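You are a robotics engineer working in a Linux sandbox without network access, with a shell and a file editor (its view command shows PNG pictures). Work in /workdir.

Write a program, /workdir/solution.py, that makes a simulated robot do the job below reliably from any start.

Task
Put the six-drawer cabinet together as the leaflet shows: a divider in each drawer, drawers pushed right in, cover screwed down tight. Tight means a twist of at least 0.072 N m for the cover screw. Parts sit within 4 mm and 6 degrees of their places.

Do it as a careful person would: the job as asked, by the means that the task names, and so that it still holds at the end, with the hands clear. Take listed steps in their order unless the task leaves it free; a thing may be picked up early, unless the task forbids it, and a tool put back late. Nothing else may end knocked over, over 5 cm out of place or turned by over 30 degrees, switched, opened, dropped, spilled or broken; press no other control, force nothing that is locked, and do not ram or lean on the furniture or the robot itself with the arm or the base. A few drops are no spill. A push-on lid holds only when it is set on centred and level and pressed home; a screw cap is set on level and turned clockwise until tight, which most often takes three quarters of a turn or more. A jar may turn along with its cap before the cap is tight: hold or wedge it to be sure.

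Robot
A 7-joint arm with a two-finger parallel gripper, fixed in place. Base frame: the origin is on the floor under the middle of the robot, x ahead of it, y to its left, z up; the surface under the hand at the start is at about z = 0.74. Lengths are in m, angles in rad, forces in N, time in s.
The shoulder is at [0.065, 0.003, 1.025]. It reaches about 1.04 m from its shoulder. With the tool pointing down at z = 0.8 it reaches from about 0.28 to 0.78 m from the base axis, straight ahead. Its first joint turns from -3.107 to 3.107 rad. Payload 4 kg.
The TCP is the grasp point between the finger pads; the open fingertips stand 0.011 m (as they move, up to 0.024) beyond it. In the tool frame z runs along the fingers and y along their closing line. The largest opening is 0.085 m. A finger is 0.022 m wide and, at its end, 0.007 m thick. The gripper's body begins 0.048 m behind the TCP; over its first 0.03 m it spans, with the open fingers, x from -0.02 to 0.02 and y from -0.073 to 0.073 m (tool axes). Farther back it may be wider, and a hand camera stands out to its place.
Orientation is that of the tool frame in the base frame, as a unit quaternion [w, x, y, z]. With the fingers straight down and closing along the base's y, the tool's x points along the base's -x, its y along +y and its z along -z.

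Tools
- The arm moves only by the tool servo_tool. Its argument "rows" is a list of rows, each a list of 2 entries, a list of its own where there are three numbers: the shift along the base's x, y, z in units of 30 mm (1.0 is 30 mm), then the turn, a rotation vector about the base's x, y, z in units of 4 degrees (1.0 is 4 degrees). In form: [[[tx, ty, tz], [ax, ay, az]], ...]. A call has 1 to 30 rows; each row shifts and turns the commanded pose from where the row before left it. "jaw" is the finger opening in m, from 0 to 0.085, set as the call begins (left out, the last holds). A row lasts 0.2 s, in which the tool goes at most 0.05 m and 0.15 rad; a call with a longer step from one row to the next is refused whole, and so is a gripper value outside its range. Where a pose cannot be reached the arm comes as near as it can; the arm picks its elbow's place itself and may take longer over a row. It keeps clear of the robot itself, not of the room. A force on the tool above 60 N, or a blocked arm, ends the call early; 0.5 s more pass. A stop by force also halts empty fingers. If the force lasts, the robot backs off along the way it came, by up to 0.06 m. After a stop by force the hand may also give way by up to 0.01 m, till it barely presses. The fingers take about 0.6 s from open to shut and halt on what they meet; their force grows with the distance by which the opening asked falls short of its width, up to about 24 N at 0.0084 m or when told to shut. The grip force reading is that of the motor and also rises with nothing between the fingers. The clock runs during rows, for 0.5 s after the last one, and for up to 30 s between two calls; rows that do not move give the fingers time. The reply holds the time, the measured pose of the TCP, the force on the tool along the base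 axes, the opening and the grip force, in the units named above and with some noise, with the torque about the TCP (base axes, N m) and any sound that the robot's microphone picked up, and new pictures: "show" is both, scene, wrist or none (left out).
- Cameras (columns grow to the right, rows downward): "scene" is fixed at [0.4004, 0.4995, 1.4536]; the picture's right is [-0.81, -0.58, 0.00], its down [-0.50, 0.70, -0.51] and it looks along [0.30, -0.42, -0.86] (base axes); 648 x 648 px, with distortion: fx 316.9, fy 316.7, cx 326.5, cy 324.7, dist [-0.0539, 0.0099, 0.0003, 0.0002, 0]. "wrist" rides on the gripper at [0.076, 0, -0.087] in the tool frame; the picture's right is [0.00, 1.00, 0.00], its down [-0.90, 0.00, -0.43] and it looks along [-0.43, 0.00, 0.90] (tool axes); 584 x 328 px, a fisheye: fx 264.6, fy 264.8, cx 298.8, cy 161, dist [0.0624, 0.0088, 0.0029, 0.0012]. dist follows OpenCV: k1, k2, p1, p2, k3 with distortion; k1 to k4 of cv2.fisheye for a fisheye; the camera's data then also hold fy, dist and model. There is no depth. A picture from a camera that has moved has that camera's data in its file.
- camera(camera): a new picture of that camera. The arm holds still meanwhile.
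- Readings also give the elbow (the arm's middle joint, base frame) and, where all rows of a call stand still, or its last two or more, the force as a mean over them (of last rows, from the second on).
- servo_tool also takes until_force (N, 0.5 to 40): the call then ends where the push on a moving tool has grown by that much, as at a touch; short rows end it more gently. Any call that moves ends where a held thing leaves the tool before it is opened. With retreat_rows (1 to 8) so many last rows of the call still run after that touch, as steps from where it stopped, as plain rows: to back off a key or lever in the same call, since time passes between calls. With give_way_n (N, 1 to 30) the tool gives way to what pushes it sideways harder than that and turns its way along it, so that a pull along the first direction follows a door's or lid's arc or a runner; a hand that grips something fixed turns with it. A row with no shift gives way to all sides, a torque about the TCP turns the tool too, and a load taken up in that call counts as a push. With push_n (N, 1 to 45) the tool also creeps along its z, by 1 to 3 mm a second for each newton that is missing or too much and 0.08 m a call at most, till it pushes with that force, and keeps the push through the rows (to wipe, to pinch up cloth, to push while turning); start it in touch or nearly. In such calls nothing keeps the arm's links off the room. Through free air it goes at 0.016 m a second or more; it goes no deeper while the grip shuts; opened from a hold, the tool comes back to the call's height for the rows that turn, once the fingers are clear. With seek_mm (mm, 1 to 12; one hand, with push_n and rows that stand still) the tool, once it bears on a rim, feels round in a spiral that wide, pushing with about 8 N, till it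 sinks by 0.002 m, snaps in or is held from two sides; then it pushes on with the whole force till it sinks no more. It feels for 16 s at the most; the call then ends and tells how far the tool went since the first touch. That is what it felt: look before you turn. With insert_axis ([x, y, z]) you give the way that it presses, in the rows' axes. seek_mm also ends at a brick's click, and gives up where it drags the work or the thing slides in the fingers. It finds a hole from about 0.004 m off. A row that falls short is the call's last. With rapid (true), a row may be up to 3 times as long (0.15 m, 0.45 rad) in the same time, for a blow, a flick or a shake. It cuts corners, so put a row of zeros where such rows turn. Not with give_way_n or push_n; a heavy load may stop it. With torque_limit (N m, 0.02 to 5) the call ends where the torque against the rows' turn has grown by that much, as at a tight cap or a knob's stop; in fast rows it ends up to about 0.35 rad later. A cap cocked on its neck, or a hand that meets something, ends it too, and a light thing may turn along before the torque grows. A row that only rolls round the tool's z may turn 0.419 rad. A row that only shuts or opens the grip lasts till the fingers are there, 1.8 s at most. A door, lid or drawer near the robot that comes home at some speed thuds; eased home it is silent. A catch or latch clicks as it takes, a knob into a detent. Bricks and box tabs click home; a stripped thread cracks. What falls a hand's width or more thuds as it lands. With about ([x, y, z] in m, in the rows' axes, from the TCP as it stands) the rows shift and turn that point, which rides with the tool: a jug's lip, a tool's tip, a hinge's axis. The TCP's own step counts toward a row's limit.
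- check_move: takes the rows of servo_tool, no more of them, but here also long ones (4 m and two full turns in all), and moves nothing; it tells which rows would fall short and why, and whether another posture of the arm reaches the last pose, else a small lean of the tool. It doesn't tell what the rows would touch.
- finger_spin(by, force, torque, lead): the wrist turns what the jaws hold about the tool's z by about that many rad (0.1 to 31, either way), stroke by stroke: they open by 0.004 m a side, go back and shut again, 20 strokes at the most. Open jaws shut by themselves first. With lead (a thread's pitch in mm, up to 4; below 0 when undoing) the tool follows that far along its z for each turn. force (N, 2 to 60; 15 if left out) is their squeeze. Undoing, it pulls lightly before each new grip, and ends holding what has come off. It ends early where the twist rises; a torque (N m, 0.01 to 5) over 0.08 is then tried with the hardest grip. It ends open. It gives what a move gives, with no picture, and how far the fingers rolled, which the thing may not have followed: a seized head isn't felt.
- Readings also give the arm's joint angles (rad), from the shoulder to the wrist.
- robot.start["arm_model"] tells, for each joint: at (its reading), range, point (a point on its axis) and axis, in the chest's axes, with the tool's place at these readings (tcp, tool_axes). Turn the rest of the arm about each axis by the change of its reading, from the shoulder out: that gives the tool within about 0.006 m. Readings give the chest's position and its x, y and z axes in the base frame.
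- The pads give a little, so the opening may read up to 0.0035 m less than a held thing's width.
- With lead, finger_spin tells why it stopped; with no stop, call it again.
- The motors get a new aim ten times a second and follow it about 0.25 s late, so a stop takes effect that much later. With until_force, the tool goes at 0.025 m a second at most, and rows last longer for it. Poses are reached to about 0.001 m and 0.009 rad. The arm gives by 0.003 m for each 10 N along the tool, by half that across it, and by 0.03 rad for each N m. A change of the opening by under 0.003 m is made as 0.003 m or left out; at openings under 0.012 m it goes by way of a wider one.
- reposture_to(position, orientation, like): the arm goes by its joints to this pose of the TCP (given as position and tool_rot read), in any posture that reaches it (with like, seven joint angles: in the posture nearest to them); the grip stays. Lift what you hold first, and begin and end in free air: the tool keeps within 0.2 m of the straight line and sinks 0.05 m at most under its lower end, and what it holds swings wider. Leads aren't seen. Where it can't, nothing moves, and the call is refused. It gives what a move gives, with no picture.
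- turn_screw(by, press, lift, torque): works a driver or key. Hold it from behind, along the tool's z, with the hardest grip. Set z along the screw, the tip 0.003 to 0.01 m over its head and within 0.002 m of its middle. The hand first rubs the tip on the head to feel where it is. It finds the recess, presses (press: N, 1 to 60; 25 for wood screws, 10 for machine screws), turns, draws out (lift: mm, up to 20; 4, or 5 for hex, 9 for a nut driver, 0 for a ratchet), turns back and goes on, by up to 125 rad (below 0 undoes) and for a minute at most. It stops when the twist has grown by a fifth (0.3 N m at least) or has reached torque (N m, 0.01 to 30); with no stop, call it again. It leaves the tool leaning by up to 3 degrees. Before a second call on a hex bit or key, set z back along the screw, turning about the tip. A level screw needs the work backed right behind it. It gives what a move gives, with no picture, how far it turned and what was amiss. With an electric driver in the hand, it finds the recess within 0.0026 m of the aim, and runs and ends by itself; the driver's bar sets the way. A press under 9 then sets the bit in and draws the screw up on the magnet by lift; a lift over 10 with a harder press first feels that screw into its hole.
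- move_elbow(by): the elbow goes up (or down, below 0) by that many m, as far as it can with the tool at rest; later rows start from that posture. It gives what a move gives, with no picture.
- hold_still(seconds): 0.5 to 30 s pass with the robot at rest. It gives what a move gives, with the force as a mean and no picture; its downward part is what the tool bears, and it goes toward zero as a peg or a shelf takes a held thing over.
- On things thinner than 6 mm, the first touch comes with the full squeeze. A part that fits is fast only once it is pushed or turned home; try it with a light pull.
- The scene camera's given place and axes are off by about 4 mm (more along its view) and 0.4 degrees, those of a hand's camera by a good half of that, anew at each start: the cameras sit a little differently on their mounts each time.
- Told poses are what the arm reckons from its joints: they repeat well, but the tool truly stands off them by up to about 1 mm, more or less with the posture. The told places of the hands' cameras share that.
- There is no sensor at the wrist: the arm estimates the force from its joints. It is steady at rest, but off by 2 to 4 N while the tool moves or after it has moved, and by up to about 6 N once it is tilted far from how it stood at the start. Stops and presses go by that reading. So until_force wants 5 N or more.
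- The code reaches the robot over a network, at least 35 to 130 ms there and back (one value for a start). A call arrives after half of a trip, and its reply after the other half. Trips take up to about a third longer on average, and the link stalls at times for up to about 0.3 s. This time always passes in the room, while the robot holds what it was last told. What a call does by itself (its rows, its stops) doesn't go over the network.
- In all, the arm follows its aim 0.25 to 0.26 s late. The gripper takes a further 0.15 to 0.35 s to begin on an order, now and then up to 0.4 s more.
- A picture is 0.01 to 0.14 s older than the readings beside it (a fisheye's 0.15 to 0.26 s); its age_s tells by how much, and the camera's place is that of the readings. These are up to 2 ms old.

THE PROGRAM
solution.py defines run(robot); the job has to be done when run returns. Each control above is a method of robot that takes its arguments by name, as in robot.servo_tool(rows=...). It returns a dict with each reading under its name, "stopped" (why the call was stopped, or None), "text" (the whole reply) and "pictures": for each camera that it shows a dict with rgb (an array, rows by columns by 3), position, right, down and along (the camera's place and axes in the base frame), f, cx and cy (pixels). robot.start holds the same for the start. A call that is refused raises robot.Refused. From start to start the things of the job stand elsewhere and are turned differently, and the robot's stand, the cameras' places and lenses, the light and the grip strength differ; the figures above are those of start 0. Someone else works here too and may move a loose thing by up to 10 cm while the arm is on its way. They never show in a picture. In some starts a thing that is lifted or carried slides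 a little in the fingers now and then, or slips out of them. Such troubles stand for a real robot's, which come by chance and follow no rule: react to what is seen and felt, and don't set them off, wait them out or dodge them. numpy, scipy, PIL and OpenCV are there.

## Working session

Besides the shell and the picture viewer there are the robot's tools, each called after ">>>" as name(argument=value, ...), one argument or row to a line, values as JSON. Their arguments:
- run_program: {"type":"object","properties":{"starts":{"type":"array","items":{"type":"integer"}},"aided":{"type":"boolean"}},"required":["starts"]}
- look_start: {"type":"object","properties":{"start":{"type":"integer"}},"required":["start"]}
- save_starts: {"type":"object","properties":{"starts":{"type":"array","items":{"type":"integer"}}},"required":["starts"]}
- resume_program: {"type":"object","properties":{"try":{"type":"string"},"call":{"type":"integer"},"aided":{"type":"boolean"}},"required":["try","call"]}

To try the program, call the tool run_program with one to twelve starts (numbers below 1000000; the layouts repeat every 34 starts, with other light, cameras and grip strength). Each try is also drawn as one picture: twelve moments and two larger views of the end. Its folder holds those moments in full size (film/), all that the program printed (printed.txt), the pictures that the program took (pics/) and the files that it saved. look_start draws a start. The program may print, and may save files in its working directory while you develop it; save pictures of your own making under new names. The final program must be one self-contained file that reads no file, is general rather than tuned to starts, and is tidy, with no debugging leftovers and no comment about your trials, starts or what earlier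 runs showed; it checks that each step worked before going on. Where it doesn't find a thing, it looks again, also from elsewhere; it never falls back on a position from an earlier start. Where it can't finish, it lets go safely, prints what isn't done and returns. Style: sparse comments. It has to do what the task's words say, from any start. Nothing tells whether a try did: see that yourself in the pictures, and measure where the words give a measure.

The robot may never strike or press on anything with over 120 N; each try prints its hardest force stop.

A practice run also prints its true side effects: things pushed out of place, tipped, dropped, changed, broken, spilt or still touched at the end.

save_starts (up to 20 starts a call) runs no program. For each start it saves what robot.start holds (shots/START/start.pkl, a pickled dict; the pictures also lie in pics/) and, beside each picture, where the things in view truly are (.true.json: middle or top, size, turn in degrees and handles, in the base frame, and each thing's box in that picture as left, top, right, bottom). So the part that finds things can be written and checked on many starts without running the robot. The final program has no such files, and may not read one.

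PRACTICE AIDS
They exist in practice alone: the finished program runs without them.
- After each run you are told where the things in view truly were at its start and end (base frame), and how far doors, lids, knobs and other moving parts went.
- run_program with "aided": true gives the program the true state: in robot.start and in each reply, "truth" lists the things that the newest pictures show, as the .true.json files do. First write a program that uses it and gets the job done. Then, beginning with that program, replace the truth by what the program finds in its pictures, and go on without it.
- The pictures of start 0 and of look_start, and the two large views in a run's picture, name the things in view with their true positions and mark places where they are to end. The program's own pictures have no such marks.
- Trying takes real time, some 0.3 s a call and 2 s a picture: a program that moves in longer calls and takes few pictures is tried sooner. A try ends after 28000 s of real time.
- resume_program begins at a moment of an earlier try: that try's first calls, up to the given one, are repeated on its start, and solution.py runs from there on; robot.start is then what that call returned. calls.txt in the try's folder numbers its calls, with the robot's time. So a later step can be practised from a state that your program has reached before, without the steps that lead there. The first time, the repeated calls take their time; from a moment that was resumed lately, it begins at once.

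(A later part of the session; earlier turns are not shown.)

```bash
cd /workdir && for s in 16 17 18; do echo == $s; grep -E "specks|lying|find_screw|fit .* SCREW" runs/036_start$s/log.txt | awk '$1>540' | grep -B1 -A0 -E "specks|lying|find_screw" | cut -c1-220 | grep -v '^--' | head -48; done
```

```text
== 16
 732  1868 find_screw
 746  1908    fit 2222 SCREW (-0.5 -0.0 -0.0 | -0.1 -2.1 -0.0) 0.71/41
 806  2292 find_screw
 809  2307    fit 2389 SCREW (-0.6 -1.1 0.0 | 0.0 -0.0 0.0) 0.29/78
 821  2337 specks table [(6.4, 0.74, 0.186), (6.4, 0.628, -0.318), (3.3, 0.668, -0.118), (3.2, 0.62, -0.206), (2.9, 0.564, -0.006), (2.9, 0.664, -0.178)]
 821  2337 specks teal [(2.2, 0.608, 0.178)]
 821  2337 specks wood [(3.9, 0.488, 0.286), (3.9, 0.488, 0.298), (3.7, 0.524, 0.314), (3.7, 0.488, 0.31), (3.7, 0.556, 0.29), (3.6, 0.524, 0.302)]
 821  2337 specks wood [(2.5, 0.636, -0.106), (2.4, 0.64, -0.062), (2.2, 0.636, -0.122), (2.0, 0.632, -0.17), (2.0, 0.652, -0.062)]
 824  2360    lying [0.7445, 0.1865] -135 0.7
 828  2382    lying [0.6301, -0.3165] -165 0.66
 832  2402    lying [0.674, -0.1229] -95 0.66
 835  2418    lying [0.633, -0.1944] -95 0.63
 838  2433    lying [0.5635, -0.0145] 45 0.69
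 842  2453    lying [0.656, -0.1669] -95 0.64
 842  2453   MISHAP in find_screw no screw is to be seen
 855  2483 find_screw
 858  2503    fit 2527 SCREW (-0.5 -1.3 0.0 | 0.0 -0.0 0.0) 0.30/78
 870  2533 specks table [(6.6, 0.74, 0.186), (6.5, 0.628, -0.318), (3.6, 0.668, -0.098), (3.2, 0.668, -0.074), (2.9, 0.644, 0.174), (2.8, 0.656, 0.166)]
 870  2533 specks teal []
 870  2533 specks wood [(4.2, 0.524, 0.31), (3.9, 0.488, 0.306), (3.9, 0.556, 0.294), (3.7, 0.488, 0.29), (3.4, 0.456, 0.282), (3.1, 0.556, 0.314)]
 870  2533 specks wood [(2.4, 0.636, -0.102), (2.3, 0.64, -0.062), (2.1, 0.64, -0.074), (2.1, 0.632, -0.162), (1.9, 0.652, -0.062)]
 873  2552    lying [0.6615, -0.0871] 85 0.66
 877  2576    lying [0.7435, 0.186] -140 0.73
 877  2576    fit 2581 SCREW (1.2 -0.5 -0.0 | 0.0 0.0 0.6) 0.60/103
 878  2596    lying [0.7441, 0.1866] -150 0.87
 880  2600    fit 2591 SCREW (-0.2 0.2 -0.0 | -0.0 -0.0 -0.8) 0.65/55
 894  2628    lying [0.7175, 0.1476] -125 0.84
 894  2628    fit 2623 SCREW (-0.1 0.2 0.0 | -0.0 0.0 1.3) 0.70/54
 895  2637    lying [0.7189, 0.1479] -125 0.84
 897  2640    fit 2633 SCREW (-0.9 0.0 -0.0 | -0.0 0.0 -0.4) 0.68/54
 906  2655    lying [0.721, 0.0901] -95 0.81
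 906  2655    fit 2655 SCREW (-0.3 0.1 0.0 | -0.0 0.0 -0.2) 0.76/54
 908  2666    lying [0.7207, 0.0887] -95 0.84
== 17
 550  1626 specks table [(7.0, 0.688, -0.43), (6.7, 0.824, 0.174), (3.7, 0.68, -0.098), (3.6, 0.704, 0.21), (3.4, 0.704, 0.194), (3.1, 0.612, -0.17)]
 550  1626 specks teal []
 550  1626 specks wood [(4.8, 0.5, 0.214), (4.7, 0.536, 0.214), (4.5, 0.568, 0.214), (4.4, 0.504, 0.202), (4.1, 0.536, 0.202), (3.7, 0.572, 0.166)]
 550  1626 specks wood [(2.6, 0.58, -0.158), (2.5, 0.608, -0.226), (2.4, 0.588, -0.178), (2.2, 0.616, -0.25)]
 553  1644    lying [0.6815, -0.427] -30 0.71
 557  1668    lying [0.8219, 0.1735] 5 0.65
 561  1690    lying [0.669, -0.1025] -130 0.69
 565  1709    lying [0.699, 0.2115] -60 0.63
 569  1729    lying [0.7015, 0.2056] -75 0.62
 573  1747    lying [0.6085, -0.1705] 125 0.65
 573  1747   MISHAP in find_screw no screw is to be seen
 586  1779 find_screw
 589  1796    fit 1799 SCREW (-0.2 0.1 -0.0 | -0.0 -0.0 -0.0) 0.35/77
 601  1824 specks table [(7.1, 0.688, -0.43), (4.1, 0.672, -0.106), (3.9, 0.708, 0.182), (3.8, 0.848, 0.238), (3.5, 0.708, 0.198), (2.9, 0.78, 0.018)]
 601  1824 specks teal [(1.8, 0.736, 0.07)]
 601  1824 specks wood [(4.2, 0.504, 0.214), (4.1, 0.536, 0.21), (3.8, 0.568, 0.21), (3.8, 0.5, 0.186), (3.8, 0.468, 0.206), (3.7, 0.504, 0.202)]
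 601  1824 specks wood [(2.4, 0.592, -0.19), (2.3, 0.608, -0.23), (2.3, 0.6, -0.21), (2.2, 0.616, -0.25), (2.2, 0.584, -0.166)]
 604  1844    lying [0.67, -0.102] -120 0.7
 608  1863    lying [0.702, 0.1841] -80 0.56
 612  1887    lying [0.85, 0.237] -135 0.74
 612  1887    fit 1863 SCREW (-0.1 0.8 -0.0 | -0.0 -0.0 -1.0) 0.62/99
 614  1909    lying [0.849, 0.237] 20 0.71
 614  1909    fit 1869 SCREW (0.5 -0.8 -0.0 | 0.0 -0.0 -0.0) 0.64/48
 629  1947 find_screw
 632  1964    fit 1922 SCREW (1.2 0.4 0.0 | 0.0 0.0 0.0) 0.29/77
 643  1991 specks table [(6.4, 0.688, -0.43), (4.0, 0.704, 0.194), (3.8, 0.848, 0.238), (3.5, 0.708, 0.178), (3.4, 0.704, 0.206), (3.3, 0.636, -0.098)]
 643  1991 specks teal []
 643  1991 specks wood [(4.3, 0.536, 0.214), (4.2, 0.536, 0.202), (3.8, 0.504, 0.202), (3.8, 0.452, 0.214), (3.6, 0.504, 0.214), (3.5, 0.568, 0.202)]
 643  1991 specks wood [(2.4, 0.608, -0.23), (2.3, 0.592, -0.186), (2.3, 0.584, -0.166), (2.3, 0.596, -0.198)]
 646  2014    lying [0.8505, 0.2375] -135 0.73
 646  2014    fit 1964 SCREW (-0.6 1.0 -0.0 | -0.0 -0.0 -0.4) 0.67/98
 648  2050    lying [0.8495, 0.237] 20 0.75
 648  2050    fit 1970 SCREW (-0.5 -0.1 -0.0 | -0.0 -0.0 1.4) 0.64/48
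 664  2087 find_screw
 667  2104    fit 2025 SCREW (0.3 -0.1 0.0 | 0.0 0.0 -0.0) 0.27/77
 678  2132 specks table [(6.9, 0.684, -0.426), (4.8, 0.676, -0.102), (3.9, 0.708, 0.194), (3.7, 0.848, 0.238), (3.6, 0.704, 0.21), (3.2, 0.708, 0.174)]
 678  2132 specks teal [(2.4, 0.78, 0.03)]
 678  2132 specks wood [(4.7, 0.5, 0.214), (4.3, 0.568, 0.214), (4.2, 0.504, 0.202), (3.9, 0.468, 0.214), (3.8, 0.568, 0.194), (3.7, 0.536, 0.202)]
 678  2132 specks wood [(2.4, 0.608, -0.23), (2.4, 0.592, -0.19), (2.4, 0.588, -0.178), (2.3, 0.58, -0.158), (2.3, 0.604, -0.218), (2.2, 0.62, -0.258)]
 681  2155    lying [0.8505, 0.237] -140 0.72
 681  2155    fit 2067 SCREW (-0.0 0.6 0.0 | -0.0 -0.0 -1.3) 0.69/100
 684  2182    lying [0.8501, 0.2381] -145 0.74
 686  2185    fit 2081 SCREW (0.2 0.5 0.0 | -0.0 0.0 0.1) 0.78/35
 696  2210    lying [0.8006, 0.2514] 145 0.79
 696  2210    fit 2105 SCREW (-0.4 -0.1 -0.0 | 0.0 0.0 -0.7) 0.77/44
 698  2220    lying [0.8018, 0.2508] 145 0.85
== 18
 561  1696 find_screw
 564  1710    fit 1727 SCREW (-1.2 -0.4 -0.0 | 0.0 -0.0 0.0) 0.24/78
 575  1737 specks table [(8.8, 0.652, -0.038), (5.2, 0.668, -0.53), (4.5, 0.644, -0.054), (3.8, 0.708, 0.022), (3.5, 0.52, 0.054), (3.2, 0.676, 0.046)]
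 575  1737 specks teal []
 575  1737 specks wood [(4.1, 0.548, 0.118), (3.2, 0.476, 0.07), (3.1, 0.616, 0.114), (2.9, 0.58, 0.118), (2.9, 0.548, 0.09), (2.9, 0.58, 0.09)]
 575  1737 specks wood [(3.2, 0.588, -0.266), (2.0, 0.596, -0.366), (1.9, 0.596, -0.314), (1.9, 0.612, -0.266), (1.8, 0.596, -0.342)]
 578  1760    lying [0.6475, -0.0374] -95 0.68
 582  1786    lying [0.6624, -0.528] -10 0.65
 586  1808    lying [0.648, -0.0431] 65 0.74
 590  1826    lying [0.7029, 0.0205] 25 0.81
 590  1826    fit 1799 SCREW (0.1 0.3 0.0 | -0.0 0.0 1.4) 0.61/102
 591  1844    lying [0.7029, 0.021] 25 0.84
 593  1847    fit 1809 SCREW (-0.3 0.0 -0.0 | -0.0 -0.0 1.2) 0.61/55
 603  1865    lying [0.7195, -0.0496] 105 0.86
 603  1865    fit 1833 SCREW (-1.2 -0.5 0.0 | -0.0 0.0 -1.3) 0.73/53
 605  1875    lying [0.7194, -0.0502] 105 0.85
 610  1882    fit 1853 SCREW (-0.3 -0.1 -0.0 | 0.3 -0.8 -0.0) 0.56/45
 624  1914 find_screw
 627  1931    fit 1904 SCREW (2.2 0.4 0.0 | -0.0 0.0 0.0) 0.32/76
 638  1958 specks table [(5.6, 0.664, -0.53), (4.8, 0.648, -0.046), (3.5, 0.516, 0.054), (3.5, 0.388, -0.474), (3.5, 0.696, 0.03), (3.2, 0.628, -0.29)]
 638  1958 specks teal []
 638  1958 specks wood [(3.8, 0.548, 0.106), (3.7, 0.512, 0.122), (3.7, 0.544, 0.066), (3.5, 0.48, 0.114), (3.5, 0.688, 0.05), (3.3, 0.512, 0.11)]
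 638  1958 specks wood [(3.1, 0.588, -0.266), (2.0, 0.596, -0.362), (1.8, 0.596, -0.314), (1.8, 0.596, -0.326)]
 641  1977    lying [0.5301, 0.058] -175 0.48
 643  1988    lying [0.3829, -0.4825] 5 0.79
 647  2008    lying [0.6945, 0.0306] -75 0.78
 647  2008    fit 1962 SCREW (-0.1 1.1 0.0 | -0.0 -0.0 -3.0) 0.66/94
 648  2029    lying [0.695, 0.0311] -75 0.64
 650  2032    fit 1972 SCREW (0.6 0.4 -0.0 | 0.0 -0.0 -1.0) 0.44/55
 660  2048    lying [0.721, 0.1691] -95 0.77
 660  2048    fit 1996 SCREW (0.4 1.1 -0.0 | 0.0 -0.0 -0.6) 0.60/51
 661  2054    lying [0.7209, 0.1712] -85 0.82
```

```bash
cd /workdir && cat src/d_sight.py
```

```text
# ---------------------------------------------------------------- pictures

# log(red / green) and log(blue / green), less the table's
TINTS = {'table': [(0, 0)], 'grey': [(-0.06, 0.15)], 'teal': [(-0.3, 0.28)], 'wood': [(0.2, -0.1)],
         'blue': [(-0.4, 0.75), (-0.7, 1.0)], 'yellow': [(0.2, -0.8), (0.22, -1.5)], 'other': [(-0.6, -0.3), (0.7, -0.3)]}
COLOURS = list(TINTS)


class View:
    """A picture of the wrist camera, with the tool's pose and the opening at that moment."""

    def __init__(self, reply, mount):
        self.lens = picture = reply['pictures']['wrist']
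        self.width = reply['width']
        self.image = picture['rgb'].astype(np.float32)
        axes = Rotation.from_matrix(np.stack([picture['right'], picture['down'], picture['along']], 1)).as_matrix()
        self.tool = pose(reply['position'], axes @ MOUNT[:3, :3].T)
        self.camera = self.tool @ mount
        grain = np.abs(self.image - cv2.GaussianBlur(self.image, (0, 0), 2))
        self.faint = 0.8 + 1.1 * np.median(grain)
        self.labels = None

    def project(self, points):
        p, lens = apply(inv(self.camera), points), self.lens
        r = np.hypot(p[..., 0], p[..., 1]) + 1e-12
        angle = np.arctan2(r, p[..., 2])
        scale = angle * np.polyval(list(lens['dist'][3::-1]) + [1], angle ** 2) / r
        return np.stack([p[..., 0] * scale * lens['f'] + lens['cx'], p[..., 1] * scale * lens['fy'] + lens['cy']], -1)

    def shows(self, points, others=(), border=4):
        """Which points lie in the picture, not hidden by the hand or the other parts."""
        pixels, eye = self.project(points), self.camera[:3, 3]
        seen = ((pixels > border) & (pixels < np.array(self.image.shape[1::-1]) - 1 - border)).all(1)
        for boxes, T in [(finger_boxes(self.width), self.tool)] + [(part.shape.boxes, part.pose) for part in others]:
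            seen[seen] = ~hides(boxes, apply(inv(T), eye), apply(inv(T), points[seen]))
        return seen

    def tones(self, blur=1.2):
        """Per pixel: the two colour ratios and the brightness, as logarithms."""
        r, g, b = np.log(cv2.GaussianBlur(self.image, (0, 0), blur) + 3).transpose(2, 0, 1)
        return np.stack([r - g, b - g, g], -1)

    def colours(self, points, table):
        """The index in COLOURS of what the picture shows at these points."""
        if self.labels is None:
            tones = self.tones() - table
            away = [np.min([np.linalg.norm(tones[..., :2] - tint, axis=-1) for tint in TINTS[name]], 0) for name in COLOURS]
            self.labels = np.argmin(away, 0)
            self.labels[(self.labels < 2) & (tones[..., 2] < -1.2)] = COLOURS.index('other')
        return self.labels[self.cells(self.project(points))]

    def cells(self, pixels):
        """Rows and columns of the nearest pixels."""
        pixels = np.clip(np.rint(pixels).astype(int), 0, np.array(self.image.shape[1::-1]) - 1)
        return pixels[..., 1], pixels[..., 0]

    def likeness(self, colour, table):
        """Per pixel, from -1 to 1, how much more it is like this colour than like any other, glare allowed for."""
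        tones, white = self.tones(0.8) - table, np.array(TINTS['grey'][0])
        own = np.min([np.linalg.norm(tones[..., :2] - tint - glare * (white - tint), axis=-1) + 0.06 * glare
                      for tint in TINTS[colour] for glare in (0, 0.2, 0.4, 0.6)], 0)
        rest = np.min([np.linalg.norm(tones[..., :2] - tint, axis=-1) for name in COLOURS if name != colour for tint in TINTS[name]], 0)
        return np.where((colour == 'grey') & (tones[..., 2] < -1), -1, np.clip((rest - own) / 0.08, -1, 1))

    def edges(self, parts):
        """For each of 12 directions, how far each pixel is from an edge that runs so and is none of the parts'."""
        smooth = cv2.GaussianBlur(self.image, (0, 0), 0.9)
        dx, dy = (cv2.Sobel(smooth, -1, *order, scale=1 / 8) for order in ((1, 0), (0, 1)))
        xx, yy, xy = ((a * b).sum(2) for a, b in ((dx, dx), (dy, dy), (dx, dy)))
        across, slope = 0.5 * np.arctan2(2 * xy, xx - yy), np.sqrt(xx + yy)
        grid, step = np.mgrid[:slope.shape[0], :slope.shape[1]], np.array([np.sin(across), np.cos(across)])
        ridge = slope > np.maximum(1.6 * self.faint, np.maximum(*(ndimage.map_coordinates(slope, grid + k * step, order=1) for k in (-1, 1))))
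        known = np.zeros((12,) + slope.shape, np.uint8)
        for part in parts:
            edges = Edges(self, part.shape, part.pose, [other for other in parts if other is not part], 0, 9999)
            bins = np.rint(np.arctan2(*edges.normals.T[::-1]) * 12 / np.pi).astype(int) % 12
            known[(bins, *self.cells(edges.pixels))] = 1
        maps = []
        for i in range(12):
            along = ridge & (np.abs(wrap(2 * across - i * np.pi / 6)) < 0.55)
            old = cv2.dilate(known[i], np.ones((5, 5))) > 0
            maps.append(np.minimum(*(cv2.distanceTransform(np.uint8(~mask), cv2.DIST_L2, 3) + extra
                                     for mask, extra in ((along & ~old, 0), (along, 1.5)))))
        return np.array(maps)

    def ground(self, size):
        """The picture without what is smaller than so many pixels, and how much each pixel stands out from that."""
        plain = copy.copy(self)
        plain.image, plain.labels = np.float32(cv2.medianBlur(np.uint8(self.image), size)), None
        return plain, np.abs(self.tones(0.8) - plain.tones(0.8)) @ np.float32([1, 2, 0.5])


def table_tone(views):
    tones = np.concatenate([view.tones(2)[10:200:3, 100:-100:3].reshape(-1, 3) for view in views])
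    counts, *bins = np.histogram2d(tones[:, 0], tones[:, 1], 100, [[-1, 1], [-1, 1]])
    counts = ndimage.gaussian_filter(counts, 1)
    # The table is the most yellowish of the colours that fill much of the pictures.
    peaks = np.argwhere((counts == ndimage.maximum_filter(counts, 5)) & (counts > 0.3 * counts.max()))
    i, j = peaks[peaks[:, 1].argmin()]
    return np.median(tones[np.linalg.norm(tones[:, :2] - [bins[0][i] + 0.01, bins[1][j] + 0.01], axis=1) < 0.05], 0)


# ---------------------------------------------------------------- fitting a shape's edges to pictures

class Edges:
    """The edges that a picture shows across a shape's outline, up to reach pixels from it."""

    def __init__(self, view, shape, T, others, reach, most=900):
        self.view = view
        local, tangents = shape.outline(apply(inv(T), view.camera[:3, 3]))
        points, tangents = apply(T, local), tangents @ T[:3, :3].T
        pixels = view.project(points)
        along = (view.project(points + 1e-3 * tangents) - pixels) / 1e-3
        length = np.linalg.norm(along, axis=1)
        keep = np.flatnonzero((isinstance(shape, Lines) | view.shows(points, others)) & (length > 2))
        keep = keep[::len(keep) // most + 1]
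        self.local, self.pixels, self.normals = local[keep], pixels[keep], unit(along[keep])[:, ::-1] * [-1, 1]
        self.worth = np.minimum(2 * np.linalg.norm(np.cross(unit(points - view.camera[:3, 3]), unit(tangents)), axis=1), 1)[keep]
        along = unit(along[keep]) * np.clip(length[keep, None] / 10, 0.25, 1)
        steps = np.arange(-np.ceil(2 * reach) - 5, np.ceil(2 * reach) + 6) / 2
        self.offsets = steps[4:-4]
        self.peaks = self.strength = np.zeros((0, len(self.offsets)))
        if len(keep):
            xy = (self.pixels[:, None] + steps[:, None] * self.normals[:, None]).astype(np.float32)
            profile = np.mean([cv2.remap(view.image, xy + np.float32(k * along[:, None]), None, cv2.INTER_CUBIC,
                                         borderMode=cv2.BORDER_REPLICATE) for k in (-2.4, -1.2, 0, 1.2, 2.4)], 0)
            slope = np.linalg.norm(2 * ndimage.gaussian_filter1d(profile, 1.3, axis=1, order=1), axis=2)[:, 3:-3]
            before, at, after = slope[:, :-2], slope[:, 1:-1], slope[:, 2:]
            self.peaks = self.offsets + 0.25 * (before - after) / np.minimum(before - 2 * at + after, -1e-6)
            self.strength = np.clip((at / view.faint - 1) / 2.5, 0, 1) * ((at > before) & (at >= after))

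    def match(self, spread):
        """Takes the likeliest edge for each point; gives how many points' worth of the outline are borne out."""
        merit = self.strength * np.exp(-0.5 * (np.clip(self.peaks / spread, -9, 9)) ** 2)
        best = np.arange(len(merit)), merit.argmax(1)
        self.weights = self.strength[best]
        self.found = self.pixels + self.normals * np.where(self.weights > 0, self.peaks[best], 0)[:, None]
        return merit[best] @ self.worth

    def misfit(self, T, pivot):
        """Pixels from the outline to the matched edges, and how the outline answers to a nudge about the pivot."""
        points = apply(T, self.local)
        pixels = self.view.project(points)
        pull = np.stack([((self.view.project(points + 1e-5 * axis) - pixels) * self.normals).sum(1) / 1e-5
                         for axis in pivot[:3, :3].T], 1)
        return ((self.found - pixels) * self.normals).sum(1), np.c_[pull, np.cross(apply(inv(pivot), points), pull)]

    def trust(self, miss, spread):
        return self.weights * self.worth / (1 + (miss / spread) ** 2) ** 2 / 0.7 ** 2


def slack(x=0.0, y=0.0, z=0.0, rx=0.0, ry=0.0, rz=0.0):
    """How far a pose may be off, in mm and degrees."""
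    return np.array([x * MM, y * MM, z * MM, rx * DEG, ry * DEG, rz * DEG]) + 1e-7


def search(shape, T, views, doubt, pivot, others):
    """The nudge within the doubt that puts most of the outline on edges, tried over the three widest ways."""
    sets = [Edges(view, shape, T, others, 1, 900 // len(views)) for view in views]
    for edges in sets:
        edges.match(1)
    motion = np.concatenate([edges.misfit(T, pivot)[1] for edges in sets]) * doubt
    if len(motion) < 3:
        return np.zeros(6)
    travel = np.sqrt(np.mean(motion ** 2, 0))
    ways = np.argsort(-travel)[:3]
    counts = np.clip(np.ceil(travel[ways] / 0.6), 1, 14).astype(int)
    blur = max(0.6, 0.8 * (travel[ways] / counts).max())
    reach = min(np.percentile(np.abs(motion[:, ways]).sum(1), 90) + 2, 45)
    sets = [Edges(view, shape, T, others, reach, 900 // len(views)) for view in views]
    strength = np.concatenate([edges.strength * edges.worth[:, None] for edges in sets])
    merit = ndimage.grey_dilation(np.log(strength + 1e-3), mode='nearest',
                                  structure=-0.5 * (np.arange(-12, 13)[None] / 2 / blur) ** 2)
    merit = np.exp(merit).astype(np.float32)
    merit[:, [0, -1]] = 0
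    grid = np.array(list(itertools.product(*[np.linspace(-1, 1, 2 * n + 1) for n in counts])), np.float32)
    columns = np.float32(2 * motion[:, ways]) @ grid.T + np.float32(merit.shape[1] / 2)
    score = np.take_along_axis(merit, np.clip(columns, 0, merit.shape[1] - 1).astype(np.int32), 1).mean(0)
    step = np.zeros(6)
    step[ways] = grid[np.argmax(score * (1 - 0.03 * (grid ** 2).sum(1)))]
    return step * doubt


def fit(shape, T, views, doubt, pivot=None, others=()):
    """The pose near T that suits the pictures, the share of the outline that they bear out, and its point count."""
    pivot = T if pivot is None else pivot
    step = search(shape, T, views, doubt, pivot, others)
    for spread in (1.5, 1.0, 0.7):
        sets = [Edges(view, shape, nudge(T, step, pivot), others, 2 * spread) for view in views]
        merit, count = sum(edges.match(spread) for edges in sets), sum(edges.worth.sum() for edges in sets)
        for _ in range(3):
            normal, pull = np.diag(4 / doubt ** 2), -4 * step / doubt ** 2
            for edges in sets:
                miss, motion = edges.misfit(nudge(T, step, pivot), pivot)
                weighed = motion.T * edges.trust(miss, spread)
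                normal, pull = normal + weighed @ motion, pull + weighed @ miss
            step = step + np.linalg.solve(normal, pull)
    return nudge(T, step, pivot), merit / max(count, 8), count


def fit_held(shape, T, view, pivot, others):
    """As fit, for a part between the pads: it can slide and swivel along them, and hardly move across them."""
    best = fit(shape, T, [view], slack(1.5, 0.7, 1.2, 0.7, 1.2, 0.7), pivot, others)
    for swivel in (0, -5, 5, -10, 10, -16, 16):
        slid = fit(shape, nudge(T, slack(z=2, ry=swivel), pivot), [view], slack(6, 0.7, 6, 0.7, 3.5, 0.7), pivot, others)
        margin = 0.04 + 0.002 * abs(swivel)
        if slid[1] - margin > best[1]:
            best = slid[0], slid[1] - margin, slid[2]
    return best


def plate_end(part, T, view, table):
    """How far along its length a plate seen edge-on stands from T, by the lower corner nearer the camera."""
    side, offsets = np.sign(apply(inv(T), view.camera[:3, 3])[0]), np.arange(-60, 61) * 1e-4
    points = apply(T, [[(side * (part.shape.high[0] + x), y * part.shape.high[1], 0) for y in (-0.4, 0, 0.4)] for x in offsets])
    profile = cv2.remap(view.image, np.float32(view.project(points)), None, cv2.INTER_CUBIC).mean(1)
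    tones = np.log(np.maximum(ndimage.gaussian_filter1d(profile, 3, axis=0), 0) + 3)
    tints = tones[:, [0, 2]] - tones[:, [1]] - table[:2]
    change = np.linalg.norm(tints[20:] - tints[:-20], axis=1)
    edge = 10 + np.argmax(change >= max(0.6 * change.max(), 0.15))
    if change.max() < 0.15 or np.linalg.norm(tints[:edge - 9].mean(0) - TINTS[part.kind.colour][0]) > 0.3:
        return np.inf
    slope = np.linalg.norm(ndimage.gaussian_filter1d(profile, 3.5, axis=0, order=1), axis=1)
    return side * offsets[edge + np.argmax(slope[edge:edge + 13])]


def lying_screw(views, spot):
    """The pose of a screw that lies near a spot on a plain level, and how well its silhouette matches."""
    xy = np.stack(np.mgrid[-56:57, -56:57], -1) * 0.5 * MM
    points = spot + np.dstack([xy, np.full(xy.shape[:2], 0.0033)])
    odd = np.mean([cv2.remap(np.minimum(view.ground(41)[1], 0.45), np.float32(view.project(points)), None, cv2.INTER_LINEAR)
                   for view in views], 0)
    options = []
    for yaw in np.arange(0, 360, 5) * DEG:
        along, across = np.abs((xy[28:-28, 28:-28] @ turn(z=yaw)[:2, :2] - [[[[0, 0]]], [[[0.0067, 0]]]]) / MM).transpose(3, 0, 1, 2)
        out = np.minimum(np.maximum(along[0] - 8.7, across[0] - 2.1), np.maximum(along[1] - 2.4, across[1] - 4.15))
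        score = cv2.matchTemplate(odd, np.float32(np.clip(0.5 - out, 0, 1)), cv2.TM_CCOEFF_NORMED, mask=np.float32(out < 4))
        score = np.nan_to_num(score, posinf=0)
        cell = np.unravel_index(score.argmax(), score.shape)
        options.append((flat(*spot + np.r_[xy[28:, 28:][cell], 0], yaw) @ LYING, score[cell]))
    return max(options, key=lambda option: option[1])


def steely(T, views, table):
    """Whether one of the pictures shows bare metal along a screw's axis."""
    axis = apply(T, np.linspace(0.002, 0.016, 8)[:, None] * UP)
    return any(view.likeness('grey', table)[view.cells(view.project(axis))].mean() > 0.2 for view in views)


def support(shape, T, views, others=()):
    """The share of the outline that the pictures bear out; a middling one if little of it is seen."""
    sets = [Edges(view, shape, T, others, 2) for view in views]
    return (sum(edges.match(0.8) for edges in sets) + 3) / (sum(edges.worth.sum() for edges in sets) + 10)


def facing(shape, T, views, others=()):
    """By how much the pictures favour the pose over the same turned about."""
    return support(shape.marks(), T, views, others) - support(shape.marks(), T @ ABOUT, views, others)


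def calibrate(views, known, mount, height):
    """Adjusts the camera's mount, the table's height, the parts' poses and the arm's small errors to one another."""
    pairs, parts = [], [part for part in known if not part.base]
    for (i, view), (j, part) in itertools.product(enumerate(views), enumerate(parts)):
        others = [other for other in known if other is not part]
        if view.shows(apply(part.pose, part.shape.corners)).sum() >= 4:
            T, share, count = fit(part.shape, part.pose, [view], slack(9, 9, 4, rz=4), others=others)
            if share > 0.35 and count > 60:
                pairs.append((i, j, T, others))
    doubt = np.concatenate([slack(3, 3, 3, 0.3, 0.3, 0.3), [0.5 * MM]] + [slack(0.4, 0.4, 0.4, 0.04, 0.04, 0.04)] * len(views)
                           + [slack(30, 30, 0, rz=20)] * len(parts))
    state, tools, places = np.zeros(len(doubt)), [view.tool for view in views], [part.pose for part in parts]
    sets = [Edges(views[i], parts[j].shape, T, others, 2) for i, j, T, others in pairs]
    pads = [Edges(view, PADS, fit(PADS, view.tool, [view], slack(5, 5, 8))[0], (), 2) for view in views[::2]]
    for spread in (8, 3, 1.5, 1.0, 0.7, 0.7):
        if spread < 1.5:
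            sets = [Edges(views[i], parts[j].shape, parts[j].pose, others, 2 * spread) for i, j, _, others in pairs]
        normal, pull = np.diag(1 / doubt ** 2), -state / doubt ** 2
        for (i, j, _, _), edges in zip(pairs, sets):
            edges.match(min(spread, 1))
            miss, by_part = edges.misfit(parts[j].pose, places[j])
            by_mount, by_arm = (-edges.misfit(parts[j].pose, pivot)[1] for pivot in (views[i].camera, tools[i]))
            motion = np.c_[by_mount, by_part[:, 2], by_arm, by_part]
            columns = np.r_[0:7, 7 + 6 * i + np.arange(6), 7 + 6 * (len(views) + j) + np.arange(6)]
            weighed = motion.T * edges.trust(miss, spread)
            normal[np.ix_(columns, columns)] += weighed @ motion
            pull[columns] += weighed @ miss
        for edges, step in zip(pads, state[7:].reshape(-1, 6)[::2]):
            edges.match(1)
            miss, motion = edges.misfit(nudge(edges.view.tool, step, edges.view.tool), edges.view.camera)
            normal[:6, :6] += motion.T * edges.trust(miss, spread) @ motion
            pull[:6] -= motion.T * edges.trust(miss, spread) @ miss
        state += np.linalg.solve(normal, pull)
        steps, fixed = state[7:].reshape(-1, 6), nudge(mount, state[:6], mount)
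        for view, tool, step in zip(views, tools, steps):
            view.camera = nudge(tool, step, tool) @ fixed
        for part, place, step in zip(parts, places, steps[len(views):]):
            part.move_to(shift(z=state[6]) @ nudge(place, step, place))
    return fixed, height + state[6]


# ---------------------------------------------------------------- finding a part that lies anyhow

def evidence(views, points, colour, table, parts):
    """Per point, from -1 to 1, how far the pictures tell of something of this colour that is none of the parts."""
    votes = np.array([np.float32(view.likeness(colour, table))[view.cells(view.project(points))] for view in views])
    some = np.flatnonzero((votes > 0.3).sum(0) > len(views) // 8)
    votes, voters = votes[:, some], np.full(len(some), 0.25 * len(views))
    for view, vote in zip(views, votes):
        eye, seen = view.camera[:3, 3], view.shows(points[some], parts)
        vote *= seen
        new = view.shows(eye + 3 * (points[some[vote > 0]] - eye), [part for part in parts if part.kind.colour == colour])
        vote[vote > 0] *= np.where(new, 1, 0.25)
        voters += 0.75 * seen
    total = np.full(len(points), -1.0)
    total[some] = np.maximum((np.minimum(votes, 1.5 * votes).sum(0) - 0.5) / voters, -1)
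    return total


class Search:
    """Anneals many poses of a shape toward those that fill a field of evidence and put their edges on the pictures'."""

    def __init__(self, shape, field, origin, cell, views, parts):
        self.shape, self.field, self.origin, self.cell = shape, field, origin, cell
        self.views = [(view, view.edges(parts)) for view in views]
        self.middle = (shape.points.min(0) + shape.points.max(0)) / 2 * UP
        self.radius = np.linalg.norm(shape.high - shape.centre)
        chosen = np.linspace(0, len(shape.points) - 1, 60).astype(int)
        self.edge, self.tangents = shape.points[chosen] - self.middle, unit(shape.tangents[chosen])
        pull = np.minimum(0.7 * cell, shape.high - shape.centre)
        inner = np.r_[shape.points[chosen], (shape.points[chosen[::2]] + shape.points[chosen[::-2]]) / 2]
        self.inner = np.clip(inner, shape.low + pull, shape.high - pull) - self.middle

    def score(self, R, at, blur):
        """blur is how far a pose may be off."""
        turned = R.as_matrix().transpose(0, 2, 1)
        cells = (self.inner @ turned + at[:, None] - self.origin) / self.cell
        score = ndimage.map_coordinates(self.field, cells.transpose(2, 0, 1), order=1, cval=-1).mean(1)
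        points, tangents = self.edge @ turned + at[:, None], self.tangents @ turned
        for view, distances in self.views if blur < 0.15 * self.radius else ():
            pixels = view.project(points)
            along = view.project(points + 1e-4 * tangents) - pixels
            bins = np.rint(np.arctan2(along[..., 0], -along[..., 1]) * 12 / np.pi).astype(int) % 12
            near = 1 / (1 + (distances[(bins, *view.cells(pixels))] / (1 + blur * 600)) ** 2)
            score += 1.5 * near.mean(1) / len(self.views)
        return score

    def poses(self):
        """The distinct poses that come out, the best first."""
        rng = np.random.default_rng(0)
        marked = ndimage.gaussian_filter(np.maximum(self.field, 0), self.radius / self.cell / 4).ravel() ** 3 + 1e-15
        cells = np.unravel_index(rng.choice(len(marked), 30000, p=marked / marked.sum()), self.field.shape)
        at, R = self.origin + self.cell * np.c_[cells], Rotation.from_quat(rng.normal(size=(30000, 4)))
        scores = self.score(R, at, self.radius)
        for stage, spread in enumerate(np.geomspace(0.3, 0.006, 24)):
            keep = np.argsort(-scores)[:max(16, int(500 * 0.8 ** stage))]
            noise = rng.normal(size=(len(keep), 30, 6)) * spread * (np.arange(30) > 0)[:, None]
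            at = (at[keep, None] + 0.5 * self.radius * noise[..., :3]).reshape(-1, 3)
            R = Rotation.from_rotvec(noise[..., 3:].reshape(-1, 3)) * R[np.repeat(keep, 30)]
            scores = self.score(R, at, spread * self.radius)
            best = scores.reshape(-1, 30).argmax(1) + 30 * np.arange(len(keep))
            R, at, scores = R[best], at[best], scores[best]
        found = []
        for i in np.argsort(-scores):
            T = pose(at[i], R[i].as_matrix()) @ pose(-self.middle)
            corners = cKDTree(apply(T, self.shape.corners))
            if all(corners.query(apply(other, self.shape.corners))[0].max() > 0.004 for other in found):
                found.append(T)
        return found

    def filled(self, T):
        return self.score(Rotation.from_matrix(T[None, :3, :3]), apply(T, [self.middle]), self.radius)[0]


def locate(part, views, far_views, spot, height, table, parts):
    """The pose of a part that lies anyhow near a spot, and how well the pictures bear it out."""
    shape = part.shape
    radius = np.linalg.norm(shape.high - shape.centre)
    cell, reach = min(0.004, radius / 14), 1.2 * radius + 0.025
    origin = np.r_[spot[:2] - reach, max(height - cell / 2, spot[2] - reach)]
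    grid = np.stack(np.mgrid[tuple(slice(a, b, cell) for a, b in zip(origin, spot + reach))], -1)
    points = grid.reshape(-1, 3)
    field = evidence(views + far_views, points, part.kind.colour, table, parts)
    for other in parts:
        field[field > -1] -= inside(other.shape.boxes, apply(inv(other.pose), points[field > -1]), -cell / 2)
    search = Search(shape, (field - (points[:, 2] < height)).reshape(grid.shape[:3]), origin, cell, views, parts)
    middle, options = pose(search.middle), []
    for guess in search.poses()[:3]:
        guesses = [guess @ middle @ turn(*np.pi * axis) @ inv(middle) for axis in np.r_[np.zeros((1, 3)), np.eye(3)]]
        for T in [max(guesses, key=lambda T: T[2, 2])] if part.kind.holder else guesses:
            for doubt in (slack(2, 2, 2, 0.5, 0.5, 0.5), slack(1, 1, 1, 2, 2, 2)):
                T, share, count = fit(shape, T, views, doubt, T @ middle, parts)
            sunk = max(0, height - 0.003 - apply(T, shape.boxes.transpose(0, 2, 1))[..., 2].min())
            merit = share * count / (count + 15) + min(0, search.filled(T) - 0.1) - 30 * sunk + 0.02 * T[2, 2]
            options.append((merit, (merit - 0.33) * count, T))
    # A pose with few edges in sight suits a bare outline well; the one that accounts for more edges is the true one.
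    return max(options, key=lambda option: option[1])[2], max(option[0] for option in options)
```

```bash
cd /workdir && cat src/e_map.py dev/off.py dev/fv.py
```

```text
# ---------------------------------------------------------------- the table seen from above

CELL = 0.004
GRID = np.stack(np.meshgrid(np.arange(0, 1.15, CELL), np.arange(-0.75, 0.85, CELL), indexing='ij'), -1)


def cells_at(z):
    return np.c_[GRID.reshape(-1, 2), np.full(GRID[..., 0].size, z)]


def cells_under(points):
    cells = np.clip(np.rint((points[:, :2] - GRID[0, 0]) / CELL).astype(int), 0, np.array(GRID.shape[:2]) - 1)
    return cells[:, 0], cells[:, 1]


def footprint(shape, T, margin=0.0):
    """The cells under a shape, and within the margin of it."""
    corners = apply(T, shape.corners + margin * np.sign(shape.corners - shape.centre))
    hull = cv2.convexHull(np.int32(16 * (corners[:, :2] - GRID[0, 0]) / CELL)[:, ::-1].copy())
    return cv2.fillConvexPoly(np.zeros(GRID.shape[:2], np.uint8), hull, 1, shift=4) > 0


class Plan:
    """The colours that a set of pictures shows on levels above the table."""

    def __init__(self, views, height, table):
        self.views, self.height, self.table, self.levels = views, height, table, {}

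    def level(self, z):
        if z not in self.levels:
            points = cells_at(self.height + z)
            labels = [np.where(view.shows(points), view.colours(points, self.table), -1) for view in self.views]
            self.levels[z] = np.array(labels, np.int8).reshape(-1, *GRID.shape[:2])
        return self.levels[z]

    def share(self, colours, heights):
        """Per cell, the share of the pictures that show one of the colours; zero where none looks."""
        labels = np.concatenate([self.level(z) for z in heights])
        return np.isin(labels, [COLOURS.index(c) for c in colours]).sum(0) / np.maximum((labels >= 0).sum(0), 1)

    def top(self):
        """The cells of the table top with what stands on it: the oblong that shows most table, drawn out to the back."""
        worth = (1.5 * self.share(['table'], [0]) - 0.5) * (self.level(0) >= 0).any(0)
        grid, options = np.stack(np.mgrid[0:1.2:0.012, -0.9:0.9:0.012], -1), []
        for yaw in np.arange(-60, 61, 1.5) * DEG:
            R = turn(z=yaw)[:2, :2]
            sums = ndimage.map_coordinates(worth, ((grid @ R.T - GRID[0, 0]) / CELL).T, order=1).T.cumsum(0).cumsum(1)
            near, far = np.triu_indices(len(sums), 20)
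            bands = sums[far] - sums[near]
            gains = bands - np.minimum.accumulate(bands, axis=1)
            band, left = np.unravel_index(gains.argmax(), gains.shape)
            options.append((gains.max(), R, grid[near[band], bands[band, :left + 1].argmin()], grid[far[band], left]))
        _, R, low, high = max(options, key=lambda option: option[0])
        return ((GRID @ R > low) & (GRID @ R < high + [0.15, 0.012])).all(2)

    def bare_round(self, shape, T):
        """The share of the cells round a standing shape where the table shows."""
        return np.mean(self.share(['table'], [0])[footprint(shape, T, 0.014) & ~footprint(shape, T, 0.004)] > 0.2)

    def clutter(self, parts):
        """Points over covered table that no picture sees past, to the table or to one of the parts."""
        bare = np.any([self.share(['table'], [0]) > 0.3] + [footprint(part.shape, part.pose, 0.004) for part in parts], 0)
        space = np.stack([cells_at(self.height + z).reshape(*bare.shape, 3)[::2, ::2] for z in np.arange(0.012, 0.25, 0.012)])
        solid, sights = np.tile((self.top & ~bare)[::2, ::2], (len(space), 1, 1)), np.zeros(space.shape[:3], int)
        for view in self.views:
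            points = space[solid]
            shown = view.shows(points)
            past = shown & (view.colours(points, self.table) == 0)
            for part in parts:
                box, eye = np.c_[part.shape.low - 0.005, part.shape.high + 0.005], view.camera[:3, 3]
                ray = np.flatnonzero(shown & ~past)
                past[ray] = hides(box[None], apply(inv(part.pose), eye), apply(inv(part.pose), 9 * points[ray] - 8 * eye))
            sights[solid] += shown
            solid[solid.copy()] = ~past
        lumps = ndimage.label(solid & (sights > 1))[0]
        return cKDTree(space[(lumps > 0) & np.isin(lumps, lumps[0])])

    def oblongs(self, colours, heights, size, count):
        """The poses (up to a half turn) of the patches most like an oblong of this size and colour."""
        fill = np.float32(np.clip((self.share(colours, heights) - 0.35) / 0.5, 0, 1))
        xy = np.stack(np.meshgrid(*[np.arange(-40, 41) * CELL] * 2, indexing='ij'), -1)
        yaws, scores = np.arange(0, 180, 4) * DEG, []
        for yaw in yaws:
            out = (np.abs(xy @ turn(z=yaw)[:2, :2]) - np.array(size) / 2).max(2)
            inner, outer = np.clip(0.5 - out / CELL, 0, 1), np.clip(3.5 - out / CELL, 0, 1)
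            scores.append(cv2.filter2D(fill, -1, np.float32(inner / inner.sum() - 0.8 * (outer - inner) / (outer - inner).sum())))
        best, which, found = np.max(scores, 0) * self.top, np.argmax(scores, 0), []
        while len(found) < count and best.max() > 0.25:
            cell = np.unravel_index(best.argmax(), best.shape)
            found.append(flat(*GRID[cell], self.height, yaws[which[cell]]))
            local = (GRID - GRID[cell]) @ found[-1][:2, :2]
            best[(np.abs(local) < np.array(size) / 2 + 0.4 * min(size)).all(2)] = 0
        return found

    def strays(self, part, parts, fixtures, area):
        """Spots in the area where the part's colour shows beside the known parts, the likeliest first."""
        cells = np.argwhere((self.top & area)[::2, ::2])
        heights = self.height + np.arange(0.002, 0.14, 0.006)
        points = np.concatenate([np.c_[GRID[2 * cells[:, 0], 2 * cells[:, 1]], np.full(len(cells), z)] for z in heights])
        marks = np.maximum(evidence(self.views, points, part.kind.colour, self.table, parts) - 0.15, 0)
        marks[marks > 0] *= np.where(fixtures.query(points[marks > 0], distance_upper_bound=0.02)[0] < 1, 0.02, 1)
        field = np.zeros(GRID[::2, ::2].shape[:2] + heights.shape)
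        field[cells[:, 0], cells[:, 1]] = marks.reshape(len(heights), -1).T
        field = ndimage.gaussian_filter(field, np.linalg.norm(part.shape.high - part.shape.centre) / 0.022, mode='constant')
        peaks = np.argwhere((field == ndimage.maximum_filter(field, 5)) & (field > 0.002))
        spots = np.c_[GRID[2 * peaks[:, 0], 2 * peaks[:, 1]], heights[peaks[:, 2]]]
        return spots[np.argsort(-field[tuple(peaks.T)] / (0.02 + np.sum((spots - part.centre)[:, :2] ** 2, 1)))]

    def specks(self, colour, z, left_out):
        """Small spots on a plain ground of this colour and level, each after its clarity."""
        points, total, count = cells_at(self.height + z + 0.003), 0, 0
        for view in self.views:
            ground, odd = view.ground(17)
            odd = cv2.GaussianBlur(np.minimum(odd, 0.7), (0, 0), 1.5)
            plain = (view.shows(points) & (ground.colours(points, self.table) == COLOURS.index(colour))).reshape(left_out.shape)
            pixels = np.float32(view.project(points)).reshape(GRID.shape)
            total, count = total + plain / (cv2.remap(odd, pixels, None, cv2.INTER_LINEAR) + 0.02) ** 2, count + plain
        odd = np.where(left_out, 0.08, np.where(count > 1, np.sqrt(count / (total + 1e-6)), 0.7))
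        ring = np.abs(np.hypot(*np.mgrid[-5:6, -5:6]) - 4.7) < 0.6
        clarity = (odd / ndimage.percentile_filter(odd, 75, footprint=ring)) * (count > 1) * self.top * ~left_out
        cells = np.argwhere((clarity == ndimage.maximum_filter(clarity, 5)) & (clarity > 1.8))
        return [(clarity[i, j], np.r_[GRID[i, j], self.height + z]) for i, j in cells]
# offline Job from a logged snapshot: J=job(run, call)
exec(open('/workdir/dev/lv.py').read())
_w=open('/workdir/dev/wrap.py').read(); exec(_w[_w.index('def unsnap'):_w.index('_sv2 =')])
class Fake:
    Refused=KeyError
    def __init__(s,n): s.start=pickle.load(open(f'/workdir/shots/{n%34}/start.pkl','rb'))
def scans():
    c=[k for k in sorted(PIC) if PIC[k][1]>0.08 and PIC[k][0]['position'][2]>1.1]; out=[]
    for k in c:
        if out and len(out[-1])<10 and k-out[-1][-1]<4: out[-1].append(k)
        else: out.append([k])
    return [o for o in out if len(o)==10]
def job(run,call):
    load(run); S=[e for e in LOG if e[0]=='snap' and e[1]<=call][-1][2]
    J=unsnap(Fake(int(run.split('start')[1])),S); sc=[o for o in scans() if o[0]<=call][-1]
    J.plan=Plan([view(c,None,J.mount) for c in sc],J.height,J.tone); J.clutter=J.plan.clutter(J.parts); return J
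# fv.py run scale cols box(x0,y0,x1,y1|auto|full) idx...   overlay logged fits (cN = plain picture of call N)
exec(open('/workdir/dev/lib.py').read())
def load(run):
    global LOG,PIC
    import os
    d=glob.glob(f'/workdir/runs/*{run}')[-1] if not os.path.isdir(run) else run
    LOG=pickle.load(open(d+'/log.pkl','rb')); PIC={e[1]:(e[2],e[3],d) for e in LOG if e[0]=='view'}
def view(call,cam=None,mount=MOUNT):
    p,w,d=PIC[call]; p=dict(p); f=sorted(glob.glob(d+'/pics/*_wrist.png'),key=lambda x:int(x.split('/')[-1].split('_')[0])); calls=sorted(PIC)
    best=[x for x in f if np.allclose(json.load(open(x[:-3]+'json'))['position'],p['position'],atol=6e-5)] if len(f)!=len(calls)+1 else [f[calls.index(call)+1]]
    p['rgb']=cv2.imread(best[0])[:,:,::-1].copy(); v=mkview(p,w,mount); v.call=call
    if cam is not None: v.camera=cam
    return v
class O:
    def __init__(s,n,T): s.shape=globals()[n]; s.pose=T
def args(i):
    _,call,n,T,vs,doubt,pivot,oth,r=LOG[i]
    if isinstance(n,str): sh=globals()[n]
    else: sh=copy.copy(FRAME); sh.boxes,sh.points,sh.tangents=n
    return sh,T,[view(*v) for v in vs],doubt,pivot,[O(*o) for o in oth],r
def draw(v,items,box,sc,text='',others=()):
    x0,y0,x1,y1=box; im=v.image[y0:y1,x0:x1,::-1]; im=(im/np.percentile(im,99))**0.7
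    im=cv2.resize(np.clip(im*255,0,255).astype(np.uint8),None,fx=sc,fy=sc,interpolation=cv2.INTER_CUBIC)
    for sh,T in items:
        e=Edges(v,sh,T,others,2); e.match(0.7); m=e.weights*np.exp(-np.linalg.norm(e.found-e.pixels,axis=1)**2)
        for u,k in zip(e.pixels,m): cv2.circle(im,tuple(np.round(((u-[x0,y0]+0.5)*sc-0.5)*16).astype(int)),14,(0,255,0) if k>.4 else (0,0,255),-1,cv2.LINE_AA,4)
    cv2.putText(im,text,(5,18),0,0.6,(0,0,255),2); return im
def sheet(ims,cols,out='/workdir/v/a.png'):
    while len(ims)%cols: ims.append(np.zeros_like(ims[0]))
    cv2.imwrite(out,np.vstack([np.hstack(ims[i:i+cols]) for i in range(0,len(ims),cols)]))
if __name__=='__main__' and sys.argv[0].endswith('fv.py'):
    load(sys.argv[1]); sc=float(sys.argv[2]); box=(0,0,584,328) if sys.argv[4]=='full' else tuple(map(int,sys.argv[4].split(','))); ims=[]
    for a in sys.argv[5:]:
        if a[0]=='c': ims.append(draw(view(int(a[1:])),[],box,sc,a))
        else:
            A=[args(int(i)) for i in a.split('+')]; ims.append(draw(A[0][2][0],[(q[0],q[6][0]) for q in A],box,sc,a,A[0][5] if len(A)==1 else ()))
    sheet(ims,int(sys.argv[3]))
```

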